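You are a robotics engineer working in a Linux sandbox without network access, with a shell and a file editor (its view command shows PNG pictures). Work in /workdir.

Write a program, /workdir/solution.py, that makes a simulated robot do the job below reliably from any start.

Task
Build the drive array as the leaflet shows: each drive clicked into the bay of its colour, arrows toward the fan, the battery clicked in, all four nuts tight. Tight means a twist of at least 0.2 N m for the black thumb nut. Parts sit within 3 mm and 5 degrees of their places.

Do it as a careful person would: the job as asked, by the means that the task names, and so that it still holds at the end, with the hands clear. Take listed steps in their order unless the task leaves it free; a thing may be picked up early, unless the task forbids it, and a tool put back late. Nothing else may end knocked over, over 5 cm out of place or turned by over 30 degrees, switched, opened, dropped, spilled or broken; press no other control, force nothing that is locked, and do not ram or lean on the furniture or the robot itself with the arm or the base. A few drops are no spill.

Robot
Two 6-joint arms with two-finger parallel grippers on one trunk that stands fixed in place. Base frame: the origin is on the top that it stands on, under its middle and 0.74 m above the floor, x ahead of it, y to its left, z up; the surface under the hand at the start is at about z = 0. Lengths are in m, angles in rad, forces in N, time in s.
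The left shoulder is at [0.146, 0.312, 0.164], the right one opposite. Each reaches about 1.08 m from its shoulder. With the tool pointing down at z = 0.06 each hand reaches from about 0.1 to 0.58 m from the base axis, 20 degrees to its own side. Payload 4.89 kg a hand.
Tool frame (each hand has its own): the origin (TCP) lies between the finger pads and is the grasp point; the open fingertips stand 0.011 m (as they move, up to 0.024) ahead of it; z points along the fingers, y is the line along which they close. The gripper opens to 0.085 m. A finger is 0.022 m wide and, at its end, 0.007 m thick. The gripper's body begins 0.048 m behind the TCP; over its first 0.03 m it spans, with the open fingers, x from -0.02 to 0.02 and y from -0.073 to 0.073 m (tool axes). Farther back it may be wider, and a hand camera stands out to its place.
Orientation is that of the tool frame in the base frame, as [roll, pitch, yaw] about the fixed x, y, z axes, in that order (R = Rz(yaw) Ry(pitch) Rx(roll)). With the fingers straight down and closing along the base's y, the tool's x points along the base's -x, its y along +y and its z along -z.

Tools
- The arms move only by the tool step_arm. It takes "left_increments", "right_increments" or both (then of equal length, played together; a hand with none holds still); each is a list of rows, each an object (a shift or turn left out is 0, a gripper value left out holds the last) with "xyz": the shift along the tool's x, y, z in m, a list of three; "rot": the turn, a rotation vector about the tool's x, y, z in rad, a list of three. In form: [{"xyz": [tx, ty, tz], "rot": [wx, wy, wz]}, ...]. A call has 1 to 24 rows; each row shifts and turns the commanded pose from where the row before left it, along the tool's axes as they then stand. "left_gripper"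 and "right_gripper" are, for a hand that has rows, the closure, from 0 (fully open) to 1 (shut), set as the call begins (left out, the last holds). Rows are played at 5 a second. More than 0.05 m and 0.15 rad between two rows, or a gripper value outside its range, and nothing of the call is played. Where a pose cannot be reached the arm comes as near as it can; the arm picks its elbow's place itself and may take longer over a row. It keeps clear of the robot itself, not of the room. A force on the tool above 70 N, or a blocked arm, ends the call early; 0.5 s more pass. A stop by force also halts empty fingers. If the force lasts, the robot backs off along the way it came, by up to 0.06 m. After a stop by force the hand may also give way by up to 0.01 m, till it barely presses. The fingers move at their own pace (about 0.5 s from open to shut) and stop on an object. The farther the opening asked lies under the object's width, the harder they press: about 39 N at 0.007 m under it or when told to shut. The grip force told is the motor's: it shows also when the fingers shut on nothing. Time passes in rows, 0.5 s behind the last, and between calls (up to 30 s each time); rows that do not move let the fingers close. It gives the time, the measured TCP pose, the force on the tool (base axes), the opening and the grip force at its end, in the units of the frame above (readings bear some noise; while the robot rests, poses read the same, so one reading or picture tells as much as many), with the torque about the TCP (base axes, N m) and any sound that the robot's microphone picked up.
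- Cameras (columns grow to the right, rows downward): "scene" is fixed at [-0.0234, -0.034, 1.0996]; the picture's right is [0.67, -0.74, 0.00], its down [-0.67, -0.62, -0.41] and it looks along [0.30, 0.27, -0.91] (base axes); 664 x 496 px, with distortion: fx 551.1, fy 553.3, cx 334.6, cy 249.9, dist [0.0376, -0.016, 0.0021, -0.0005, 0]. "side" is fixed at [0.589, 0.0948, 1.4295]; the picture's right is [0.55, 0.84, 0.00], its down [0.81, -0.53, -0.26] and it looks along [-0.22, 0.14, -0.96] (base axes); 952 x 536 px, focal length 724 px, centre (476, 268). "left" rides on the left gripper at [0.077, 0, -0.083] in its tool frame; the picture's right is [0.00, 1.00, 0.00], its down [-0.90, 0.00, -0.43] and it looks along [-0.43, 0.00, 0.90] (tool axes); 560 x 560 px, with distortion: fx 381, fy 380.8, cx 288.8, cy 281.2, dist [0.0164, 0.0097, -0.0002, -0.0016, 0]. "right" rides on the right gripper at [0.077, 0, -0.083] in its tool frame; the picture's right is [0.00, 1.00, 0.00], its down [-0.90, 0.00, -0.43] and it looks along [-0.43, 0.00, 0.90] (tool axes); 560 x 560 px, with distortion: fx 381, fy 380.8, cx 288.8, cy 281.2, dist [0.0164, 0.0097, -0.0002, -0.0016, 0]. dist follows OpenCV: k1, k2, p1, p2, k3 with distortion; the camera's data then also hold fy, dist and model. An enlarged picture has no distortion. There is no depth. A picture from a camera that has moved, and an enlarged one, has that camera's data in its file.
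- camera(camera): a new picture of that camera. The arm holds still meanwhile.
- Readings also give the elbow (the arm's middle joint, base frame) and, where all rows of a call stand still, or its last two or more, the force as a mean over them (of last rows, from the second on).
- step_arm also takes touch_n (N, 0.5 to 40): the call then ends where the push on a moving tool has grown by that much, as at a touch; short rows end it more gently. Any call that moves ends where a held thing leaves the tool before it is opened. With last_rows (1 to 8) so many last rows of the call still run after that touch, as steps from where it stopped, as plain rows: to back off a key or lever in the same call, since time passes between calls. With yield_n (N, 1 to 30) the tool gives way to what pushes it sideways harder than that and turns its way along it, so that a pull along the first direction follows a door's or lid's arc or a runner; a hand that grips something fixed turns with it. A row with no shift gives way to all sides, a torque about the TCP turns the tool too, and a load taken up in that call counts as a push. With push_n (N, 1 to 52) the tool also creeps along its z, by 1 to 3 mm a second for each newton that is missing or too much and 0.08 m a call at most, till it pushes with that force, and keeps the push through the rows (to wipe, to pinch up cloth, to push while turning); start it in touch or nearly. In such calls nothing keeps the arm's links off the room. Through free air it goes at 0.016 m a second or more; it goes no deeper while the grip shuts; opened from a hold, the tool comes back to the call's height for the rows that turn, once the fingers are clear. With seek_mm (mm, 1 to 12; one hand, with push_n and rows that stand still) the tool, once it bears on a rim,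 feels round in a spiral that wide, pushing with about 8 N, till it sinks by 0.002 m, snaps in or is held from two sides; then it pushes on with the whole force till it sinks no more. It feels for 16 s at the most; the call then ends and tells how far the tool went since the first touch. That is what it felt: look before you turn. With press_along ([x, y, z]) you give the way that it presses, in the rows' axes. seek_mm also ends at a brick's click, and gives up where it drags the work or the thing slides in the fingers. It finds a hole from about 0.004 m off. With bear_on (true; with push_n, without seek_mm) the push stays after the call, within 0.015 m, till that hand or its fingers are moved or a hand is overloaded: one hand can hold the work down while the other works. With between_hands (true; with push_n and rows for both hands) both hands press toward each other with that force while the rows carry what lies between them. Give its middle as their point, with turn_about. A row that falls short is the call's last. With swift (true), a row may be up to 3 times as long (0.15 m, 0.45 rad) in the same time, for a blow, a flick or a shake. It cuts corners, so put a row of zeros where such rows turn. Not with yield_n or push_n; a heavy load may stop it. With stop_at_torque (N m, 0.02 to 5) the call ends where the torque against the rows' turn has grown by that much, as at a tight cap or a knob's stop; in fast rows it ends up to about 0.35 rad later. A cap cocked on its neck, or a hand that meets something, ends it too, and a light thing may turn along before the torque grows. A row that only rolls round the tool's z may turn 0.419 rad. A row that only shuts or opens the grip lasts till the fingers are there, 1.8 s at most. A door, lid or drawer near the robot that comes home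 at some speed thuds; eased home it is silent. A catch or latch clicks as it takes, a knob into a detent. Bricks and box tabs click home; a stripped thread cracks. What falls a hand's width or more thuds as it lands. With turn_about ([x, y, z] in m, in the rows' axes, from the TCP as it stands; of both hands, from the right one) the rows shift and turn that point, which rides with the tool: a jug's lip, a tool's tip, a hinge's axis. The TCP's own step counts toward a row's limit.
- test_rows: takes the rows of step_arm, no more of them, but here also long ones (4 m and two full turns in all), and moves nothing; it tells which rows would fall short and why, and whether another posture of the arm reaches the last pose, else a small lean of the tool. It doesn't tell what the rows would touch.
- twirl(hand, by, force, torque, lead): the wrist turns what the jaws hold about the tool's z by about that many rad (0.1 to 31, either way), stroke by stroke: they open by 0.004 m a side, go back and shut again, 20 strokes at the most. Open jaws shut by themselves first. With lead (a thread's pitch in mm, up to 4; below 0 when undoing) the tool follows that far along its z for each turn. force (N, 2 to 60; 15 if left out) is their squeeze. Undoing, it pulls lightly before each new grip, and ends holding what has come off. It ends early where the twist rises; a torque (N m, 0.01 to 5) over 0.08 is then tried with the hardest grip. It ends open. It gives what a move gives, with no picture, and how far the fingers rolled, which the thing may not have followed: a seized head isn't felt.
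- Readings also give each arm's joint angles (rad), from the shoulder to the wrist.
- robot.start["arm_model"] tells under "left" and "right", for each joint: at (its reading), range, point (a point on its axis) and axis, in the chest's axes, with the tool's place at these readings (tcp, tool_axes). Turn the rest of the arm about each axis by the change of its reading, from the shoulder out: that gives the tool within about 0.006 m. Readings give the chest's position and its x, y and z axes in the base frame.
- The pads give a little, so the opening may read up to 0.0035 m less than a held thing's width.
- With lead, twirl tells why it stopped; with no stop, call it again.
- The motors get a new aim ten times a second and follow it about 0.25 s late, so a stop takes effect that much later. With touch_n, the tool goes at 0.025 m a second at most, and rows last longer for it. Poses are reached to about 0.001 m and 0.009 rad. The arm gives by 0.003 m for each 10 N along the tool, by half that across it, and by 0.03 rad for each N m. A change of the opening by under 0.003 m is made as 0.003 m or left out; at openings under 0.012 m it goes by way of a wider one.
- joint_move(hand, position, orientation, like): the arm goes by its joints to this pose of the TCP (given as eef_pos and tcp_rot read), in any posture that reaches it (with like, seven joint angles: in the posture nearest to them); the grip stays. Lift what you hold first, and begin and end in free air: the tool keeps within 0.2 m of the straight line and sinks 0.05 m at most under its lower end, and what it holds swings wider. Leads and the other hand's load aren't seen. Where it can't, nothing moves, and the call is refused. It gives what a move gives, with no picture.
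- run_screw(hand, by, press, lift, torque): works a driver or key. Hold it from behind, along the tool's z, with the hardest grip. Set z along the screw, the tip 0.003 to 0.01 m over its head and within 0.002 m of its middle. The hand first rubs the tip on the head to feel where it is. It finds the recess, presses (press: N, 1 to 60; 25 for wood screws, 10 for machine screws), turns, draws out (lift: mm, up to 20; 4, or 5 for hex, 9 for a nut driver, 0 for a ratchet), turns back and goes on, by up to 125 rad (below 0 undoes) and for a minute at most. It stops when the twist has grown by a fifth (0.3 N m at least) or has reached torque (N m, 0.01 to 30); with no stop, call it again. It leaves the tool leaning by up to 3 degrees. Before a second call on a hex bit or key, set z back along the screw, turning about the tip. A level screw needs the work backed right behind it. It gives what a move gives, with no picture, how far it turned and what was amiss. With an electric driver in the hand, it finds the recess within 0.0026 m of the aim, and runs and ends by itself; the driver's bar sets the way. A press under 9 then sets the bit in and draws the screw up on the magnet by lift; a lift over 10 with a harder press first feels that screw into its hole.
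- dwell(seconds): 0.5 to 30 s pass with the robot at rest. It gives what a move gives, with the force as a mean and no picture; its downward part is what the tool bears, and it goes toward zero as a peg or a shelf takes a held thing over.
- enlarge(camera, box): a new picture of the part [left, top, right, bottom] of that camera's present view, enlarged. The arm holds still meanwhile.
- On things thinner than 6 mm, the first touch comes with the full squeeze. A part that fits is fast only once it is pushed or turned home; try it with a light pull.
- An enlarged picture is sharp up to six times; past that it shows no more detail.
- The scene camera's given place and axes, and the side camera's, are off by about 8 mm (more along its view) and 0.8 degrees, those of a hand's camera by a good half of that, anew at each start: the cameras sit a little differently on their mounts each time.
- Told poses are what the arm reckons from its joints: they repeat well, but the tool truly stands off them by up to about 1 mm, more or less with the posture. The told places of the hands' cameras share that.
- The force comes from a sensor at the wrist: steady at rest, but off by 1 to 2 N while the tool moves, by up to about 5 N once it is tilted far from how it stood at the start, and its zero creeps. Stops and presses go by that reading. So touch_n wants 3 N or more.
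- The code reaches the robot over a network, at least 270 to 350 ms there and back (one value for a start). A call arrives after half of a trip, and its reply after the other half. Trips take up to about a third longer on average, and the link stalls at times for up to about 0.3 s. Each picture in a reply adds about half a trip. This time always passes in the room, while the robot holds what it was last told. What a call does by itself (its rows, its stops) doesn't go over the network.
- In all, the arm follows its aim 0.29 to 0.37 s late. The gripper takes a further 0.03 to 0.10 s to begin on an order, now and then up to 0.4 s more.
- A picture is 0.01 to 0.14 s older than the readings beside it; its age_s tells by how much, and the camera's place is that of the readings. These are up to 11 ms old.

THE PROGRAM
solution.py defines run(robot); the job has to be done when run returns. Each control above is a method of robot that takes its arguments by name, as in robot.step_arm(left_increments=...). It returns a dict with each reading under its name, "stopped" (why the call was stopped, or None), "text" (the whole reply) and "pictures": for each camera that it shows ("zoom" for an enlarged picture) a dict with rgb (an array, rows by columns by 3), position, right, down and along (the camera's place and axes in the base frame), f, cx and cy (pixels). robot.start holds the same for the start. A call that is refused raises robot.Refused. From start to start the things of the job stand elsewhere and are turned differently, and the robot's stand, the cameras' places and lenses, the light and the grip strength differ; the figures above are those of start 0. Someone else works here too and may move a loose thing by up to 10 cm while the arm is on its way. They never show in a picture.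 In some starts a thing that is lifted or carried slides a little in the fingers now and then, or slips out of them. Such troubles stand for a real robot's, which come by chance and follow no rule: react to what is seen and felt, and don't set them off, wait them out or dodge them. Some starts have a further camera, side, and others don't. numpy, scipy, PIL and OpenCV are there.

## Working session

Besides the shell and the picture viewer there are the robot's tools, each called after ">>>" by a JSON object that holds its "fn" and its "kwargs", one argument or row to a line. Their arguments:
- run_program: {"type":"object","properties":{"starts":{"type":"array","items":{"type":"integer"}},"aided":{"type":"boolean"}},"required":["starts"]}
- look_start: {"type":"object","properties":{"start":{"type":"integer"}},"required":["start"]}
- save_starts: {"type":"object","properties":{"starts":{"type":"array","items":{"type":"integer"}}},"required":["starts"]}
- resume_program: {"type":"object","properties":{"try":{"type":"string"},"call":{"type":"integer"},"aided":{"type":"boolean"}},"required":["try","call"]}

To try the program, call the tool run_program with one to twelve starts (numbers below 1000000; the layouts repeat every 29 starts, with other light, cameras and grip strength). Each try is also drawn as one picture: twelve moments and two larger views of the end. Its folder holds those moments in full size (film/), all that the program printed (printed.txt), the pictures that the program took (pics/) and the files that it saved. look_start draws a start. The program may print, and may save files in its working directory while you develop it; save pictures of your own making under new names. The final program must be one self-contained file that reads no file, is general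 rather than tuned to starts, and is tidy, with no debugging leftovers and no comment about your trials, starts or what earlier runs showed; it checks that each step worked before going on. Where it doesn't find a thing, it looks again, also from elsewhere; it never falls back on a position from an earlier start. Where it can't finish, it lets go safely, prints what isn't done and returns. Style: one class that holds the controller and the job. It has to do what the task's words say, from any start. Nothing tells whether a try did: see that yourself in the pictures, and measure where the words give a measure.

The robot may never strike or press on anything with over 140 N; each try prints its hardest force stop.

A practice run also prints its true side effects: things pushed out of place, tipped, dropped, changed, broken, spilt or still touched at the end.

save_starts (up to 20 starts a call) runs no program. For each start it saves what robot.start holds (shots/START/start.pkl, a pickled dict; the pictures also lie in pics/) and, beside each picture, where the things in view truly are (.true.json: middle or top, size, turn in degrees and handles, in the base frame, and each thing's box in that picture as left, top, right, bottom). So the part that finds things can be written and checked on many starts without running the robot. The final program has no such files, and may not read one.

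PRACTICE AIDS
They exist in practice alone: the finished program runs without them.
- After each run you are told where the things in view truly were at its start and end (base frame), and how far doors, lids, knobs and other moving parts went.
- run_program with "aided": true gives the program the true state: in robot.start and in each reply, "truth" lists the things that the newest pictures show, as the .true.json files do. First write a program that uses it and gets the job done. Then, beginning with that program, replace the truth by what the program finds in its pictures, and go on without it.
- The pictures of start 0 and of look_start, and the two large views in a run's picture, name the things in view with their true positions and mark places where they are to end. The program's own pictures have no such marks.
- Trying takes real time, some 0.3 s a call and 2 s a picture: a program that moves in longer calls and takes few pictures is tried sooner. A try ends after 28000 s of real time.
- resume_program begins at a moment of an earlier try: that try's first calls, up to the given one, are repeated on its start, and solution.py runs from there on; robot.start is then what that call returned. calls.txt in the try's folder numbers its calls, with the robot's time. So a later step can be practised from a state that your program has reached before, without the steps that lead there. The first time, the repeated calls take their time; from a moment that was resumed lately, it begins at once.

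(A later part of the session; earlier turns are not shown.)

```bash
        """What may hide a part from the camera."""
        known = [box for part in self.parts if part is not without and part.sure for box in part_boxes(part.kind, part.pose)]
        return [box_solid(*box) for box in self.fixtures() + known]

    def find_chassis(self):
        """Looks along the table for the chassis' colour labels."""
        for distance, y in itertools.product((0.42, 0.5), (0.2, 0.05, 0.35, -0.1, -0.25)):
            point = np.array([0.26, y, DECK])
            if self.go_and_see([self.viewpoint(point, distance, self.facing(point), tilt) for tilt in (0.15, 0.35)]):
                if found := find_labels(self.photo()):
                    self.chassis, self.bench = found[0], raised(found[0], -DECK)
                    return
        raise RuntimeError('the chassis is not to be seen')

    def calibrate(self):
        """Finds how the camera truly sits on the hand, from views with the labels in different parts of the picture."""
        labels = apply(self.chassis, [(x, y, 0) for x in (-0.07, 0.07) for y in (-0.045, 0.095)])
        stations = [(-1.5, 0.3, 0.3, 0), (-0.8, 0.15, 0.34, 0.11), (0, 0.55, 0.3, 0), (0, 0.15, 0.34, -0.11),
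                    (0.8, 0.3, 0.38, 0.12), (1.5, 0.1, 0.28, 0), (1.2, 0.15, 0.34, -0.11)]
        views = []
        for extra in (0, 0.05):
            for turn, tilt, distance, aside in stations:
                yaw = self.facing(labels.mean(0)) + turn + 6 * extra
                point = labels.mean(0) + apply(spin(yaw), (0, aside, 0))
                if self.go_and_see([self.viewpoint(point, distance + extra + back, yaw, t) for back in (0, 0.06) for t in (tilt, 0.45, 0.1)]):
                    views.append(self.photo(labels))
            fit = fit_mount(views)
            if fit and fit[2] < 0.0005:
                self.correction[self.hand], self.chassis = fit[:2]
                self.bench = pose((*self.chassis[:2, 3], 0)) @ spin(heading(self.chassis))
                return
        raise RuntimeError(f'the {self.hand} camera gets no good views of the chassis')

    def track_chassis(self, view):
        """Brings the chassis' pose, and with it the seated parts', up to date from a view."""
        solids = [box_solid(*box) for box in self.boxes_of_parts()]
        give = (0.002, 0.002, 0.0007, 0.003, 0.003, 0.01)
        score, T = best_fit([view], SHAPES['chassis'], [self.chassis], give, solids, 0.002)
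        if score < 0.55:
            starts = [self.chassis @ pose((x, y, 0)) for x, y in itertools.product((-0.005, 0, 0.005), repeat=2)]
            score, T = best_fit([view], SHAPES['chassis'], starts, give, solids, 0.004)
        if score > 0.5:
            self.chassis = T
            for part in self.parts:
                if part.seat is not None and part is not self.held:
                    part.pose = T @ part.seat

    def survey(self):
        """Views of the whole table."""
        views = []
        for x, y in [(0.13, y) for y in (0.27, 0.09, -0.09, -0.27, -0.42)] + [(-0.1, y) for y in (-0.42, -0.27, -0.09, 0.09, 0.27)]:
            point = apply(self.bench, (x, y, 0))
            if self.go_and_see([self.viewpoint(point, 0.45, self.facing(point) + turn, tilt) for tilt in (0.1, 0.3, 0.5, 0.7, -0.15)
                                for turn in (0, 1.57, -1.57, 2.6)]):
                views.append(self.photo())
        return views, np.array([self.bench[:2, 3] - (0.36, 0.55), self.bench[:2, 3] + (0.33, 0.43)])

    def views_round(self, point, distance, frame):
        """Views of a point from three sides, enlarged round the frame's points; the other hand helps out where it has to."""
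        views = []
        for _ in HANDS:
            for turn in sorted((-1.6, 0, 1.6), reverse=bool(posture_for(self.arms[self.hand], self.aim[self.hand])[5] < 0)):
                if self.go_and_see([self.viewpoint(point, distance + back, self.facing(point) + turn + extra, tilt)
                                    for back in (0, 0.07) for tilt in (0.5, 0.25, 0.7) for extra in (0, 0.5, -0.5)]):
                    views.append(self.photo(frame))
            if len(views) >= 2:
                break
            self.change_hands()
        return views

    def is_new(self, kind, T):
        """Whether a sighting is clear of the chassis, the parts already known and the decoys."""
        known = self.fixtures()[-1:] + self.boxes_of_parts() + [(decoy.pose, (0.02,) * 3) for decoy in self.decoys if decoy.kind == kind]
        return box_gaps(T[None, :3, 3], known)[0] > 0.004

    def sightings(self, views, area, kind, wanted, solids):
        """Loose parts of a kind that the views show, as (support, pose), the likeliest first."""
        if kind == 'nut':
            found = nut_guesses(views, area, (0, BOARD_TOP), 12)
            for plate in (part for part in self.parts if part.kind == 'plate' and part.seat is not None):
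                above = nut_guesses(views, area, (plate.pose[2, 3] + 0.0015,), 8)
                found = [(score, T) for score, T in found if np.any(np.abs(apply(inverse(plate.pose), T[:3, 3])[:2]) > (0.07, 0.14))]
                found += [(score, T) for score, T in above if np.all(np.abs(apply(inverse(plate.pose), T[:3, 3])[:2]) < (0.065, 0.135))]
            found = [(score - 0.25 * (apply(inverse(self.bench), T[:3, 3])[1] < -0.38), T) for score, T in found if score > 0.3]
            return [(score, T) for score, T in distinct(found, 0.015) if self.is_new(kind, T)][:wanted + 3]
        for anyhow in (False, True):
            found = [(score, T) for score, T in find_parts(views, area, kind, solids, anyhow) if score > 0.45 and self.is_new(kind, T)][:wanted]
            if len(found) == wanted and all(score > 0.57 for score, _ in found):
                break
        return found

    def scan(self, views, area, kinds):
        """Enters the loose parts of these kinds that the views show, in place of those that were thought to be in the area."""
        for kind in kinds:
            self.parts = [part for part in self.parts if part.kind != kind or part.seat is not None or
                          not np.all((part.pose[:2, 3] > area[0]) & (part.pose[:2, 3] < area[1]))]
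            wanted = sum(STEPS, ()).count(kind) - sum(part.kind == kind and part.sure for part in self.parts)
            for score, T in self.sightings(views, area, kind, max(wanted, 1), self.solids()) if views else []:
                self.parts.append(Record(kind=kind, pose=T, seat=None, sure=kind != 'nut' and score > 0.57 and slant(T) < 0.06))

    def inspect(self, part):
        """Looks closely at a part that may lie any way up. False if it is not there."""
        centre, nut = part.pose[:3, 3], part.kind == 'nut'
        views = self.views_round(centre, 0.2 if nut else 0.3, self.surroundings(part, 0.02))
        if not views:
            return False
        solids = self.solids(part)
        if nut:
            score, T = fit_nut(views, part.pose, solids)
        else:
            give = (0.005, 0.005, 0.005, 0.1, 0.1, 0.1)
            found = [best_fit(views, SHAPES[part.kind], [part.pose], give, solids, 0.004)]
            if found[0][0] < 0.75:
                found += find_parts(views, square(centre, 0.09), part.kind, solids, True)
            score, T = max(found, key=lambda fit: fit[0])
        part.pose, part.sure = right_way(views, part.kind, T, solids), score > (0.7 if nut else 0.6)
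        return part.sure

    def forget(self, part):
        self.parts = [other for other in self.parts if other is not part]

    def look_again(self, part):
        """Looks for a part round the place where it was last known to be."""
        centre = part.pose[:3, 3] * (1, 1, 0)
        self.forget(part)
        self.scan(self.views_round(centre, 0.4, None), square(centre, 0.16), [part.kind])

    def find(self, kind):
        """A loose part of this kind whose pose is known; searches ever more widely for one."""
        for search in range(4):
            if search > 1:
                self.change_hands()
                self.decoys = self.decoys if search == 2 else []
            if search:
                self.scan(*self.survey(), [kind])
            for part in [part for part in self.parts if part.kind == kind and part.seat is None]:
                sighted = part.pose
                if part.sure or self.inspect(part):
                    return part
                self.forget(part)
                self.decoys.append(Record(kind=kind, pose=sighted))
        return None
E
cat > src/e_job.py <<'E'

    # ------------------------------------------------------------ handling a part

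    def take(self, part, way):
        """Checks from above that the part is still there, grips it and lifts it."""
        part.pose, grip = way.source, way.grip
        if not self.travel(backed(part.pose @ grip.pose, self.hover(part)), grip.gap):
            self.shunned.append(part.pose @ grip.pose)
            raise RuntimeError('the hand cannot get over it')
        views, solids = [self.photo(self.surroundings(part, 0.012))], self.solids(part)
        starts = [part.pose @ pose(shift) for shift in ((0, 0, 0), (0.002, 0.002, 0), (-0.002, -0.002, 0), (0.002, -0.002, 0), (-0.002, 0.002, 0))]
        score, T = best_fit(views, SHAPES[part.kind], starts, (0.002, 0.002, 0.001, 0.015, 0.015, 0.05), solids, 0.003)
        if score < 0.55 or (part.kind in DRIVES and slant(T) < 0.5 and apart(T, right_way(views, part.kind, T, solids))[1] > 1):
            raise RuntimeError('it is not where it was')
        part.pose, take = T, T @ grip.pose
        self.settle(backed(take, 0.035), (0, 0, 0.02))
        goal = shifted(self.aim[self.hand], take[:3, 3] - backed(take, 0.035)[:3, 3])
        if not self.glide(goal, stride=0.005, touch_n=5, rest=1):
            self.shunned.append(take)
            if apart(self.tool(), take)[0] > 0.003:
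                raise RuntimeError('the fingers met something on their way down')
            self.rise(0.002)
        self.follow([], 0, rest=4)
        if abs(self.opening() - grip.width) > 0.0025:
            self.follow([], grip.gap, rest=3)
            raise RuntimeError('the fingers did not get hold of it')
        nominal = inverse(grip.pose)
        part.in_hand = shifted(nominal, ((inverse(self.tool()) @ T)[:3, 3] - nominal[:3, 3]) * (1, 0, 1))
        part.grip, part.source, self.held = grip, T, part
        self.rise(LIFT, stride=0.02, rest=0)

    def measure(self, points):
        """Finds how the held part sits in the fingers, where it may have slid; returns the view."""
        part = self.held
        view = self.photo(np.r_[self.surroundings(part, 0.012), points])
        expected = view.tool @ part.in_hand
        closing = np.abs(expected[:3, :3].T @ view.tool[:3, 1])
        give = np.r_[0.0007 * closing + (0.0007 if part.kind == 'plate' else 0.002) * (1 - closing), 0.008 + 0.03 * closing]
        form, solids = SHAPES[part.kind], self.solids(part)
        score, T = best_fit([view], form, [raised(expected, -slide) for slide in np.arange(-1, 6) * 0.0025], give, solids, 0.002)
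        if score < 0.62:
            chance, axis = np.random.default_rng(0), view.tool[:3, 1]
            starts = [view.tool @ pose(chance.normal(0, 0.003, 3) * (1, 0, 1) + (0, 0, 0.015)) @ lean(chance.normal(0, 0.12)) @
                      pose((0, 0, -0.015)) @ inverse(view.tool) @ raised(expected, -0.004) for _ in range(40)]
            score, T = best_fit([view], form, [T] + starts, 3 * give, solids, 0.003)
        if score > 0.45:
            part.in_hand, part.pose = inverse(view.tool) @ T, T
        return view

    def foot_height(self, part, goal):
        """How high the held part is over its goal."""
        return (self.tool() @ part.in_hand)[2, 3] - goal[2, 3]

    def release(self):
        gap, self.held = min(self.held.grip.width + 0.007, OPEN), None
        self.follow([], gap, rest=3)

    def set_down(self, goals):
        """Sets the held part down at the first of the goals that the hand can get to, or else where it came from."""
        part = self.held
        goals = [*goals, part.source]
        puts = np.array(goals) @ inverse(part.in_hand)
        room = self.clearance(self.hand, raised(puts, 0.002), min(part.grip.width + 0.007, OPEN), self.obstacles(part))
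        for k in [*np.flatnonzero(room[:-1] > -0.002)[:8], -1]:
            if self.travel(raised(puts[k], LIFT)):
                self.measure(np.empty((0, 3)))
                self.settle(raised(goals[k] @ inverse(part.in_hand), 0.012))
                break
        self.rise(-self.foot_height(part, goals[k]) - 0.008, stride=0.003, touch_n=3.5)
        self.release()
        part.sure = False
        self.glide(backed(self.aim[self.hand], 0.05), stride=0.02)

    def turn_up(self, part):
        """Sets a part that cannot be taken straight to its place down on a free spot: upright, or at least a quarter turn nearer to that."""
        for stances in ([np.eye(4)], [lean(np.pi / 2), lean(-np.pi / 2)] if part.pose[2, 2] < -0.3 else []):
            goals = self.resting_places(part, stances)
            if way := self.choose(part, turning_grips(part.kind, part.pose), goals, 0.015):
                self.take(part, way)
                self.set_down([goals[way.goal], *goals])
                return
        raise RuntimeError('no grip on it is in reach')

    def target(self, part, seat, view):
        """Where the part belongs, going by a view from above that place."""
        if part.kind in BAYS or part.kind == 'sleeve':
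            self.track_chassis(view)
        goal = self.chassis @ seat
        if part.kind in ROUND:
            top = self.chassis @ pose((*seat[:2, 3], POST_TOP))
            starts = [top @ pose((x, y, 0)) for x, y in itertools.product((-0.0015, 0, 0.0015), repeat=2)]
            score, T = best_fit([view], SHAPES['post'], starts, (0.002, 0.002, 0.0003, 0.003, 0.003, 0.01), self.solids(), 0.001)
            if score > 0.4:
                goal = shifted(goal, (T - top)[:3, 3] * (1, 1, 0))
        return goal

    def feel_in(self):
        """Lets the hand feel for the opening under the part that it has set on the rim."""
        down = (-self.tool()[2, :3]).tolist()
        self.note(self.robot.step_arm(**{self.hand + '_increments': [{}] * 3}, push_n=9, seek_mm=4, press_along=down))
        self.aim[self.hand] = self.tool()

    def enter(self, part, seat, depth):
        """Lines the held part up with its bay or post and lowers it till it is surely in; returns its goal."""
        kind, foot = part.kind, pose((0, 0, -SIZES[part.kind][2] / 2))
        height, inside = (0.04, 0.0035) if kind in ROUND else (0.02, 0.0025)
        for attempt in range(5):
            over = raised(self.chassis @ seat @ inverse(part.in_hand), depth + height)
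            if not (self.glide(over) if attempt else self.travel(over)):
                raise RuntimeError('the hand cannot get to its place')
            mouth = raised(self.chassis @ seat @ foot, depth)
            view = self.measure(box_points(mouth, (0.03, 0.03, 0.02) if kind == 'nut' else (0.13, 0.11, 0.01)))
            if kind == 'nut' and (slant(part.in_hand) > 0.06 or abs(part.in_hand[0, 3]) > 0.0025):
                raise RuntimeError('it sits askew in the fingers')
            goal = self.target(part, seat, view)
            self.settle(raised(goal @ inverse(part.in_hand), depth + 0.006), (part.in_hand @ foot)[:3, 3])
            self.rise(-0.015, stride=0.002, touch_n=4)
            if self.foot_height(part, goal) > depth - inside and attempt >= (2 if kind in BAYS else 1 if kind != 'nut' else 0):
                self.feel_in()
            if self.foot_height(part, goal) < depth - inside:
                return goal
            self.rise(0.012, rest=0)
        raise RuntimeError('it does not go in')

    def offset(self, part):
        """Looks at a part that has been let go in its place, and tells how it stands off that; None if it is not there."""
        view = self.photo(self.surroundings(part, 0.015 if part.kind == 'nut' else 0.045))
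        if part.kind in BAYS or part.kind == 'sleeve':
            self.track_chassis(view)
        home = self.chassis @ part.seat
        twists = (0, 0.17, 0.35) if part.kind == 'nut' else (0,)
        starts = [raised(home, height) @ spin(twist) for height in (0, 0.003, 0.006, 0.01) for twist in twists]
        give = (0.0015, 0.0015, 0.003, 0.02, 0.02, 0.2 if part.kind == 'nut' else 0.02)
        score, T = best_fit([view], SHAPES[part.kind], starts, give, self.solids(part), 0.002)
        return inverse(home) @ T if score > 0.5 else None

    def press(self, part):
        """Presses a seated part home from above with the shut fingers."""
        above = self.aim[self.hand].copy()
        top = apply(part.pose, (0, 0, HANDLE_TOP if part.kind == 'plate' else SIZES[part.kind][2] / 2))
        above = shifted(above, top + 0.012 * UP - apply(above, (0, 0, finger_lead(0))))
        self.follow([], 0, rest=3)
        self.glide(above)
        self.rise(-0.025, stride=0.003, touch_n=32 if part.kind in CLICKING else 12, rest=3)
        self.rise(0.045, gap=SIZES[part.kind][1] + 0.012 if part.kind != 'plate' else 0.04)

    def push_home(self, part, goal):
        """Pushes the entered part down, lets it go, and checks that it has clicked and sits in its place."""
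        clicks, self.heard = part.kind in CLICKING, ''
        for _ in range(2):
            self.rise(-self.foot_height(part, goal) - (0.011 if clicks else 0.002), stride=0.004, touch_n=30 if clicks else 15, rest=3)
            if self.foot_height(part, goal) < 0.008:
                break
        self.rise(self.tool()[2, 3] - self.aim[self.hand][2, 3] + 0.0005, rest=1)
        self.release()
        self.rise(self.hover(part) + 0.01)
        for last in (False, False, True):
            offset = self.offset(part)
            if offset is None:
                break
            if np.linalg.norm(offset[:3, 3]) < 0.0025 and slant(offset) < 0.06 and (last or not clicks or 'snap' in self.heard):
                return
            if not last:
                self.press(part)
        raise RuntimeError('it does not sit in its place')

    def tighten(self, part):
        """Runs the entered nut down its post and tightens it."""
        self.held, offset = None, None
        for by in (6, 25, 25, 25, 12):
            self.note(self.robot.twirl(hand=self.hand, by=by, lead=PITCH_MM, torque=NUT_TORQUE))
            self.aim[self.hand] = self.tool()
            tight = 'rose to the torque' in self.now['text']
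            self.rise(0.02, gap=0.04)
            offset = self.offset(part)
            if offset is None:
                raise RuntimeError('it has come off its post')
            if tight and offset[2, 3] < 0.002:
                self.rise(0.04)
                return
            nut = self.chassis @ part.seat @ offset
            around = pose(nut[:3, 3]) @ spin(heading(self.tool() @ DOWN)) @ DOWN @ pose((0, 0, 0.004 - finger_lead(0.026)))
            self.settle(around, (0, 0, 0.02))
        raise RuntimeError('it does not get tight')

    def install(self, part):
        """Takes a part to its place and returns True, or sets it down better for the next attempt."""
        seats, depth = self.seats(part.kind)
        way = self.choose(part, seating_grips(part.kind), [self.chassis @ seat for seat in seats], depth)
        if way is None:
            self.turn_up(part)
            return False
        seat = seats[way.goal]
        if part.kind == 'plate' and self.travel(raised(self.chassis @ seat @ way.grip.pose, 0.15), OPEN):
            self.track_chassis(self.photo(box_points(self.chassis @ pose((0, 0, 0.05)), (0.15, 0.29, 0.1))))
        self.take(part, way)
        goal = self.enter(part, seat, depth)
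        part.seat = seat
        if part.kind == 'nut':
            self.tighten(part)
        else:
            self.push_home(part, goal)
        part.pose = self.chassis @ seat
        return True

    def recover(self, part):
        """Frees the hand after a mishap and finds out where the part is now."""
        part.seat = None
        if self.held:
            self.rise(0.02)
            self.set_down(self.resting_places(part, [np.eye(4)]))
        else:
            self.glide(backed(self.aim[self.hand], 0.04), stride=0.02)
            self.look_again(part)

    # ------------------------------------------------------------ the job

    def prepare(self):
        for self.hand in HANDS:
            self.withdraw()
        self.change_hands()
        self.find_chassis()
        self.calibrate()
        self.scan(*self.survey(), dict.fromkeys(sum(STEPS, ())))
        self.change_hands()
        self.calibrate()

    def do_step(self, kinds):
        """Installs the parts of one step of the leaflet; one that gives trouble waits till after the others."""
        waiting = list(kinds)
        for _ in range(3 * len(kinds) + 8):
            if waiting[0] == 'nut' and not any(part.kind == 'nut' and part.sure for part in self.parts):
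                self.scan(*self.survey(), ['nut'])
            part = self.find(waiting[0])
            if part is None:
                raise RuntimeError(f'no loose part is to be found for: {waiting[0]}')
            try:
                if self.install(part):
                    waiting.pop(0)
            except RuntimeError as trouble:
                print(f'{part.kind}: {trouble}')
                waiting.append(waiting.pop(0))
                try:
                    self.recover(part)
                except RuntimeError:
                    self.recover(part)
            if not waiting:
                return
        raise RuntimeError('too many attempts have failed')

    def work(self):
        try:
            self.prepare()
            for kinds in STEPS:
                self.do_step(kinds)
            print('The drive array is built.')
        except (RuntimeError, self.robot.Refused) as trouble:
            missing = list(sum(STEPS, ()))
            for part in self.parts:
                if part.seat is not None:
                    missing.remove(part.kind)
            print(f'Stopped: {trouble}. Not done: {", ".join(missing)}.')
        if self.held:
            self.set_down([])
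        self.rise(0.08)
E
cat > src/f_run.py <<'E'


def run(robot):
    DriveArrayJob(robot).work()
E
cat > src/dev_log.py <<'E'


import pickle, time, traceback, builtins
LOG = open('log.txt', 'w')
def log(*a): builtins.print(*a, file=LOG, flush=True)
def print(*a): log('PRINT', *a); builtins.print(*a)
def fmt(v, k=1, d=1): return '[' + ' '.join('%.*f' % (d, x * k) for x in v) + ']'
def ftp(T): return fmt(T[:3, 3], 1000) + ' y%.1f t%.1f' % (np.degrees(heading(T)), np.degrees(np.arccos(np.clip(T[2, 2], -1, 1))))
STACK = []
class Spy:
    def __init__(s, robot):
        s.r = robot; s.start = robot.start; s.Refused = robot.Refused; s.n = 0; s.job = None; s.index = []; s.clock = 0
    def __getattr__(s, name):
        def call(**k):
            j = s.job; h = j.hand
            if name == 'twirl' and QUICK and k['by'] > 6: k['by'] = 1
            r = getattr(s.r, name)(**k); s.n += 1
            if name in ('camera', 'enlarge'):
                s.index.append(dict(n=s.n, name=name, tag='/'.join(STACK), hand=h, tool=j.tool(), gap=j.opening(), truth=r.get('truth'), correction=j.correction[h], chassis=j.chassis, bench=j.bench,
                                    parts=[{a: b for a, b in vars(p).items() if a != 'grip'} for p in j.parts], held=[p is j.held for p in j.parts]))
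                log(s.n, 'pic', '/'.join(STACK[1:]), k.get('box'))
            elif name == 'test_rows':
                if 'fall short' in r['text']: log(s.n, 'TEST', r['text'][:260].replace('\n', '|'))
            else:
                ex = [l for l in r['text'].split('\n') if not l.startswith(('left_', 'right_', 'chest', 'clock', 'left joints', 'right joints', 'head pan'))]
                ex = ' | '.join(ex).replace('the force on the tool changed by as much as was asked; the commanded pose now lies on the row\'s line, as far along as the tool got', 'TOUCH')
                o = ' '.join(f'{a}={np.round(b, 2)}' for a, b in k.items() if not a.endswith('increments') and a not in ('hand', 'press_along'))
                s.clock = r['clock']
                log(s.n, name[:4], h[0].upper(), '%.0fs' % r['clock'], fmt(r[h + '_eef_pos'], 1000), fmt(np.array(r[h + '_tcp_rot']) % (2 * np.pi) - [np.pi, 0, 0] - 2 * np.pi * (np.array(r[h + '_tcp_rot']) < 0) * [0, 1, 1], 57.296),
                    'F', fmt(r.get(h + '_mean force', r[h + '_force'])), 'g%.1f' % (r[h + '_finger_gap'] * 1000), o.replace(h + '_gripper', 'c'), ex)
            return r
        return call
    def save(s): pickle.dump(s.index, open('index.pkl', 'wb'))
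def trace(name):
    f = getattr(DriveArrayJob, name)
    def g(self, *a, **k):
        kind = next((getattr(x, 'kind', x) for x in a if isinstance(x, (str, Record))), '')
        STACK.append(name + (' ' + kind if isinstance(kind, str) and kind else ''))
        if name in ('install', 'turn_up', 'recover', 'inspect'): log('=====', name, kind, ftp(a[0].pose)); self.robot.save()
        try:
            r = f(self, *a, **k)
        finally:
            STACK.pop()
        if name == 'choose': log('WAY', r and '%s cost %.2f gap %.0f grip %s take %s put %s' % (r.hand, r.cost, r.grip.gap * 1000, ftp(r.grip.pose @ DOWN), ftp(r.path[0] @ DOWN), ftp(r.path[-1] @ DOWN)))
        if name == 'measure': log('INHAND', ftp(self.held.in_hand), 'moved', fmt((self.held.in_hand - inverse(self.held.grip.pose))[:3, 3], 1000))
        if name == 'offset': log('OFFSET', r is not None and ftp(r))
        if name == 'target': log('GOAL', ftp(r))
        if name == 'sightings': log('SIGHT', kind, '; '.join('%.2f %s' % (s, ftp(T)) for s, T in r))
        if name == 'inspect': log('INSPECT', r, ftp(a[0].pose))
        if name == 'calibrate': log('CAL', fmt(np.concatenate(step_between(np.eye(4), self.correction[self.hand])), 1000), ftp(self.chassis))
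        return r
    setattr(DriveArrayJob, name, g)
for n in 'prepare calibrate survey find_chassis sightings inspect look_again install turn_up recover choose take measure set_down target enter offset press push_home tighten track_chassis'.split(): trace(n)
_best = best_fit
def best_fit(views, form, starts, *a):
    r = _best(views, form, starts, *a)
    if STACK and STACK[-1].split()[0] in ('take', 'measure', 'target', 'offset', 'track_chassis'):
        log('  fit', STACK[-1], next(k for k in SHAPES if SHAPES[k] is form), '%.2f' % r[0], ftp(r[1]), 'from first start', fmt((r[1] - starts[0])[:3, 3], 1000))
    return r
_nut = fit_nut
def fit_nut(*a):
    r = _nut(*a); log('  fit nut %.2f' % r[0], len(a[0]), 'views'); return r
def run(robot):
    spy = Spy(robot); j = DriveArrayJob(spy); spy.job = j
    try: j.work()
    except Exception: log(traceback.format_exc()); print('EXC', traceback.format_exc()[-400:])
    spy.save(); log('cpu', time.process_time(), 'clock', spy.clock)
E
cat > build.sh <<'E'
cd /workdir/src
case $1 in
 dev) (cat a_head.py b_vision.py b2_shapes.py b3_search.py c_motion.py d_look.py e_job.py; echo; echo "QUICK = False"; cat dev_log.py $2) > ../solution.py;;
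 *) cat a_head.py b_vision.py b2_shapes.py b3_search.py c_motion.py d_look.py e_job.py f_run.py > ../solution.py;;
esac
cd ..; python -m py_compile solution.py; wc -l solution.py
E
bash build.sh dev; python -m pyflakes solution.py 2>&1 | head; grep -n "parked" -A3 /dev/null; python - <<'E'
import sys; sys.path.insert(0,'/workdir')
import os; os.chdir('/workdir/tmp')
from solution import *
from tr import *
j=DriveArrayJob(Record(start=start(0))); print([j.arms[h].offset for h in HANDS])
E
```

```text
1517 solution.py
python3.13: No module named pyflakes
[np.float64(0.13402171999999998), np.float64(-0.13400626)]
```

```bash
cd /workdir && ls && cat build.sh && wc -l src/* && cat src/a_head.py
```

```text
__pycache__
ba.npy
ba.py
ba2.py
build.sh
cam0.py
ds.py
dv.py
e1.py
e2.py
e3.py
e4.py
e5.py
fake.py
fk.sh
lg.sh
lib0.py
m1.py
pics
runs
sh2.py
sheet.py
shots
show_truth.py
solution.py
src
start0
t1.py
t10.py
t11.py
t12.py
t13.py
t2.py
t3.py
t4.py
t5.py
t6.py
t7.py
t8.py
t9.py
tmp
tr.py
v
cd /workdir/src
case $1 in
 dev) (cat a_head.py b_vision.py b2_shapes.py b3_search.py c_motion.py d_look.py e_job.py; echo; echo "QUICK = False"; cat dev_log.py $2) > ../solution.py;;
 *) cat a_head.py b_vision.py b2_shapes.py b3_search.py c_motion.py d_look.py e_job.py f_run.py > ../solution.py;;
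esac
cd ..; python -m py_compile solution.py; wc -l solution.py
  301 src/a_head.py
  171 src/b2_shapes.py
  162 src/b3_search.py
  107 src/b_vision.py
  259 src/c_motion.py
  183 src/d_look.py
   95 src/dev_aided.py
   67 src/dev_log.py
  265 src/e_job.py
    4 src/f_run.py
 1614 total
"""Builds the drive array: battery and drives, fan and filter, sleeves, top plate, thumb nuts."""
import itertools
from types import SimpleNamespace as Record

import cv2
import numpy as np
from scipy import ndimage
from scipy.optimize import least_squares
from scipy.spatial.transform import Rotation

HANDS = ('right', 'left')
UP = np.array([0.0, 0.0, 1.0])
OPEN = 0.085
LIFT = 0.035  # clears rack, holder and pegs

# The kit, in metres. The chassis frame lies in the middle of its top, with y toward the battery bay.
BOARD_TOP, DECK, BAY_DEPTH, POST_TOP = 0.009, 0.045, 0.026, 0.101
CHASSIS = (0.125, 0.270, 0.036)
POSTS = [(x, y) for y in (0.122, -0.122) for x in (-0.05, 0.05)]
BAYS = {'battery': 0.110, 'red': 0.074, 'yellow': 0.041, 'green': 0.008, 'blue': -0.025,
        'fan': -0.064, 'filter': -0.099}
DRIVES = ('red', 'yellow', 'green', 'blue')
LABEL, LABEL_X = (0.0153, 0.0223), 0.0515
SIZES = {'battery': (0.050, 0.020, 0.072), 'fan': (0.080, 0.025, 0.098), 'filter': (0.080, 0.012, 0.106),
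         'sleeve': (0.016, 0.016, 0.086), 'nut': (0.027, 0.027, 0.016), 'plate': (0.125, 0.270, 0.003),
         **{colour: (0.076, 0.013, 0.104) for colour in DRIVES}}
ROUND, CLICKING = ('sleeve', 'nut'), ('battery', *DRIVES)
HANDLE, HANDLE_TOP = (0.016, 0.108, 0.009), 0.040
STEPS = (('battery', 'yellow', 'blue', 'red', 'green'), ('fan', 'filter'), ('sleeve',) * 4, ('plate',), ('nut',) * 4)
NUT_TORQUE, PITCH_MM = 0.3, 1.0
# Hue and its spread in degrees, and the least saturation.
HUES = {'red': (0, 12, 0.45), 'yellow': (52, 10, 0.5), 'green': (128, 28, 0.35), 'blue': (226, 20, 0.35), 'battery': (25, 7, 0.68)}


# ---------------------------------------------------------------- poses

def pose(position=(0, 0, 0), rotvec=(0, 0, 0)):
    T = np.eye(4)
    T[:3, :3] = Rotation.from_rotvec(rotvec).as_matrix()
    T[:3, 3] = position
    return T


def spin(angle):
    return pose(rotvec=(0, 0, angle))


def lean(angle):
    return pose(rotvec=(0, angle, 0))


def shifted(T, shift):
    return pose(shift) @ T


def raised(T, height):
    return shifted(T, UP * height)


def inverse(T):
    return np.linalg.inv(T)


def apply(T, points):
    return np.asarray(points, float) @ np.swapaxes(T[..., :3, :3], -1, -2) + (T[:3, 3] if T.ndim == 2 else T[:, None, :3, 3])


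def step_between(A, B):
    """Shift and rotation vector that take pose A to pose B, in A's axes."""
    D = inverse(A) @ B
    return D[..., :3, 3], Rotation.from_matrix(D[..., :3, :3]).as_rotvec()


def unit(v):
    return v / np.maximum(np.linalg.norm(v, axis=-1, keepdims=True), 1e-12)


def dot(a, b):
    return np.einsum('...i,...i->...', a, b)


def heading(T):
    return np.arctan2(T[1, 0], T[0, 0])


def slant(T):
    """Angle between a pose's z axis and the vertical, whichever way up."""
    return np.arccos(min(1.0, abs(T[2, 2])))


DOWN = lean(np.pi)


# ---------------------------------------------------------------- the arms' geometry

def read_arm(model, chest):
    """Link lengths and limits of one arm, from the model that the robot tells."""
    point, axis, limit = (np.array(model[key]) for key in ('point', 'axis', 'range'))
    wrist = abs((point[6] - point[5]) @ axis[5])
    return Record(base=point[0] + chest, offset=(point[5] - point[0]) @ axis[1],
                  upper=np.linalg.norm(np.cross(point[3] - point[1], axis[1])),
                  fore=np.linalg.norm(point[4] - point[3]), wrist=wrist,
                  tool=np.sqrt(np.sum((model['tcp'] - point[5]) ** 2) - wrist ** 2),
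                  low=np.array([-2.0, limit[1, 0], 0.25, -1.3, 0.5, limit[6, 0]]) + 0.05,
                  high=np.array([2.0, limit[1, 1], limit[3, 1], 1.3, np.pi - 0.5, limit[6, 1]]) - 0.05)


def arm_plane(angle):
    zero = np.zeros_like(angle)
    return np.stack([np.cos(angle), np.sin(angle), zero], -1), np.stack([-np.sin(angle), np.cos(angle), zero], -1)


def posture_for(arm, T):
    """Elbow-up angles (heading, shoulder, elbow, wrist pitch, wrist side, roll) for tool poses; NaN out of reach."""
    x, z = T[..., :3, 0], T[..., :3, 2]
    w = T[..., :3, 3] - arm.tool * z - arm.base
    with np.errstate(invalid='ignore'):
        turn = np.arctan2(w[..., 1], w[..., 0]) - np.arcsin(arm.offset / np.hypot(w[..., 0], w[..., 1]))
        out, across = arm_plane(turn)
        link = unit(np.cross(z, across))
        pitch = np.arctan2(-link[..., 2], dot(link, out))
        a, b = dot(w, out) - arm.wrist * np.cos(pitch), w[..., 2] + arm.wrist * np.sin(pitch)
        elbow = np.arccos((a * a + b * b - arm.upper ** 2 - arm.fore ** 2) / (2 * arm.upper * arm.fore))
        shoulder = np.arctan2(a, b) - np.arctan2(arm.fore * np.sin(elbow), arm.upper + arm.fore * np.cos(elbow))
        roll = np.arctan2(-dot(x, np.cross(z, link)), -dot(x, link))
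        return np.stack([turn, shoulder, elbow, pitch, np.arccos(dot(z, across)), roll], -1)


def skeleton(arm, q):
    """Tool poses and link capsules (end, end, radius) for rows of postures."""
    turn, shoulder, elbow, pitch, side, roll = np.atleast_2d(q).T[..., None]
    out, across = arm_plane(turn[:, 0])
    inward = np.sign(arm.offset) * across
    base = arm.base + 0 * out
    bend = base + arm.upper * (np.sin(shoulder) * out + np.cos(shoulder) * UP)
    end = bend + arm.fore * (np.sin(shoulder + elbow) * out + np.cos(shoulder + elbow) * UP)
    link = np.cos(pitch) * out - np.sin(pitch) * UP
    z = np.cos(side) * across - np.sin(side) * (np.sin(pitch) * out + np.cos(pitch) * UP)
    x = -np.cos(roll) * link - np.sin(roll) * np.cross(z, link)
    first = end + arm.offset * across
    second = first + arm.wrist * link
    T = np.tile(np.eye(4), (len(out), 1, 1))
    T[:, :3] = np.stack([x, np.cross(z, x), z, second + arm.tool * z], -1)
    capsules = [(base - 0.1 * UP, base + 0.02 * UP, 0.075), (base + 0.125 * inward, bend + 0.125 * inward, 0.088),
                (bend, end, 0.058), (end - 0.013 * inward, first, 0.05), (first, second, 0.05), (second - 0.01 * z, second + 0.1 * z, 0.048)]
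    return T, capsules


def finger_lead(gap):
    """How far the fingertips stand ahead of the TCP at this opening."""
    return np.sqrt(0.0575 ** 2 - (gap / 2 - 0.0056) ** 2) - 0.033


def hand_balls(gap):
    """Balls (x, y, z, radius) in the tool frame that cover the fingers, the gripper's body and the camera."""
    tip, half = finger_lead(gap), gap / 2
    balls = [(0.082, 0, -0.097, 0.032), (0.05, 0, -0.11, 0.025), (0, 0, -0.12, 0.042), (0, 0, -0.085, 0.04)]
    for s in (-1, 1):
        balls += [(x, s * (half + 0.0037), tip - h, 0.0038) for x in (-0.0075, 0, 0.0075) for h in (0.0035, 0.0105)]
        balls += [(x, s * (half + 0.0065), tip - h, 0.0068) for x in (-0.0055, 0.0055) for h in (0.022, 0.032)]
        balls += [(x, s * (half + 0.016), tip - 0.05, 0.012) for x in (-0.008, 0.008)]
        balls += [(0, s * (0.036 + half * 0.4), -0.058, 0.022), (0, s * 0.015, -0.068, 0.022)]
    return np.array(balls)


def box_gaps(points, boxes):
    """Signed distance from each point to the nearest of the boxes (pose, size)."""
    frames = inverse(np.array([T for T, _ in boxes]))
    local = points @ frames[:, :3, :3].reshape(-1, 3).T
    d = np.abs(local.reshape(*points.shape[:-1], -1, 3) + frames[:, :3, 3]) - np.array([size for _, size in boxes]) / 2
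    return (np.linalg.norm(np.maximum(d, 0), axis=-1) + np.minimum(d.max(-1), 0)).min(-1)


def capsule_gaps(points, capsules):
    """Distance from each point (rows, n, 3) to the nearest of the capsules."""
    gaps = []
    for a, b, radius in capsules:
        a, span = a[:, None], (b - a)[:, None]
        along = np.clip(dot(points - a, span) / dot(span, span), 0, 1)
        gaps.append(np.linalg.norm(points - a - along[..., None] * span, axis=-1) - radius)
    return np.min(gaps, 0)


def capsule_balls(capsules):
    """Centres (rows, n, 3) and radii of balls strung along capsules."""
    centres, radii = [], []
    for a, b, radius in capsules:
        count = int(np.nanmax(np.linalg.norm(b - a, axis=-1), initial=0) / 0.04) + 2
        centres += [a + (b - a) * t for t in np.linspace(0, 1, count)]
        radii += [radius] * count
    return np.stack(centres, 1), np.array(radii)


def snapped(T):
    """The nearest pose that the arm can be aimed at: whole millimetres and half degrees."""
    angles = np.round(Rotation.from_matrix(T[:3, :3]).as_euler('xyz', degrees=True) * 2) / 2
    return pose(np.round(T[:3, 3], 3), Rotation.from_euler('xyz', angles, degrees=True).as_rotvec())


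def line(A, B, stride=0.045, turn=0.135):
    """Poses in equal steps from A to B, A left out."""
    shift, rotvec = step_between(A, B)
    count = int(max(np.linalg.norm(shift) / stride, np.linalg.norm(rotvec) / turn) - 1e-6) + 1
    return [A @ pose(shift * k / count, rotvec * k / count) for k in range(1, count + 1)]


def sweep(arm, start, end):
    """Tool poses, each a row apart, as the joints turn evenly from one posture to another."""
    share = np.linspace(0, 1, 61)
    T = skeleton(arm, start + share[:, None] * (end - start))[0]
    shift, rotvec = step_between(T[:-1], T[1:])
    rows = np.r_[0, np.cumsum(np.maximum(np.linalg.norm(shift, axis=1) / 0.045, np.linalg.norm(rotvec, axis=1) / 0.135))]
    share = np.interp(np.linspace(0, rows[-1], int(rows[-1]) + 2)[1:], rows, share)
    return list(skeleton(arm, start + share[:, None] * (end - start))[0])


def rows_along(start, poses):
    shifts, turns = step_between(np.array([start, *poses[:-1]]), np.array(poses))
    return [{'xyz': shift.round(7).tolist(), 'rot': turn.round(7).tolist()} for shift, turn in zip(shifts, turns)]


def part_boxes(kind, T):
    """The boxes (pose, size) that a part fills."""
    if kind != 'plate':
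        return [(T, SIZES[kind])]
    return [(T, SIZES[kind]), (T @ pose((0, 0, HANDLE_TOP / 2 - 0.0015)), (*HANDLE[:2], HANDLE_TOP))]


def box_points(T, size):
    """Points over a box, no more than 2 cm apart."""
    spans = [np.linspace(-s / 2, s / 2, int(s / 0.02) + 2) for s in size]
    return apply(T, list(itertools.product(*spans)))


def slab(x, y, top):
    """A box that stands on the table and spans these ranges."""
    return pose((np.mean(x), np.mean(y), 0)), (np.ptp(x), np.ptp(y), 2 * top)


def square(centre, half):
    return np.array([centre[:2] - half, centre[:2] + half])


def apart(A, B):
    """Distance and angle between two poses."""
    return [np.linalg.norm(step) for step in step_between(A, B)]


def backed(T, distance):
    """Tool poses drawn back as nearly upward as they can go without the fingers shifting along their closing line."""
    moved, closing = np.array(T), T[..., :3, 1]
    moved[..., :3, 3] += distance * unit(UP - closing * closing[..., 2:])
    return moved


def make_grips(kind, tilts, depths, edgewise=False):
    """Ways to hold a part. A tilt is the fingers' angle to its axis; a depth is how far their tips pass a point 12 mm inside it."""
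    frame, size = np.eye(4), np.array(SIZES[kind])
    if kind == 'plate':
        frame, size = pose((0, 0, HANDLE_TOP - 0.0135)), np.array([*HANDLE[:2], 0.024])
    if kind == 'plate' or edgewise:
        frame, size = frame @ spin(np.pi / 2), size[[1, 0, 2]]
    width, grips = size[1] - 0.001 * (kind == 'nut'), []
    for yaw, tilt, (rank, depth), spare in itertools.product((0, np.pi), np.radians(tilts), enumerate(depths), (0.012, 0.007)):
        turn = spin(yaw) @ (pose(rotvec=(0, np.pi + tilt, 0)))
        anchor = -np.sign(turn[:3, 2]) * (np.abs(turn[:3, 2]) > 0.64) * np.maximum(size / 2 - 0.012, 0)
        grips.append(Record(pose=frame @ pose(anchor) @ turn @ pose((0, 0, depth - finger_lead(width))), width=width,
                            gap=min(width + spare, OPEN), cost=0.25 * rank + 0.15 * (spare < 0.01)))
    return grips


def seating_grips(kind):
    """The grips in which a part can be put into its place."""
    if kind == 'nut':
        return make_grips(kind, [0], (0.005, 0.002, -0.001))
    tilts = [0] if kind == 'plate' else [0, -8, 8, -15, 15, -22, 22, -30, 30, -38, 38]
    return make_grips(kind, tilts, (0.008,) if kind == 'plate' else (0.011, 0.005))


def turning_grips(kind, T):
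    """The grips in which a part that lies at T can be lifted to be set down another way up."""
    if kind == 'plate':
        return seating_grips(kind)
    flat = kind in BAYS and abs(T[2, 1]) > 0.7
    return make_grips(kind, range(-165, 180, 15), (0, -0.004, -0.007) if flat else (0.005, 0.001, -0.003), flat)


def alike(kind, T):
    """Poses that a part's symmetry makes the same as T, as far as they offer other grips."""
    if kind == 'nut':
        return [T @ spin(k * np.pi / 6) for k in range(6)]
    if kind != 'sleeve':
        return [T]
    if slant(T) < 0.3:
        return [T @ spin(k * np.pi / 8) for k in range(8)]
    level = T @ spin(np.arctan2(T[2, 1], T[2, 0]))
    return [level, level @ lean(np.pi)]


def load_points(kind, in_hand):
    return np.concatenate([box_points(*box) for box in part_boxes(kind, in_hand)])
```

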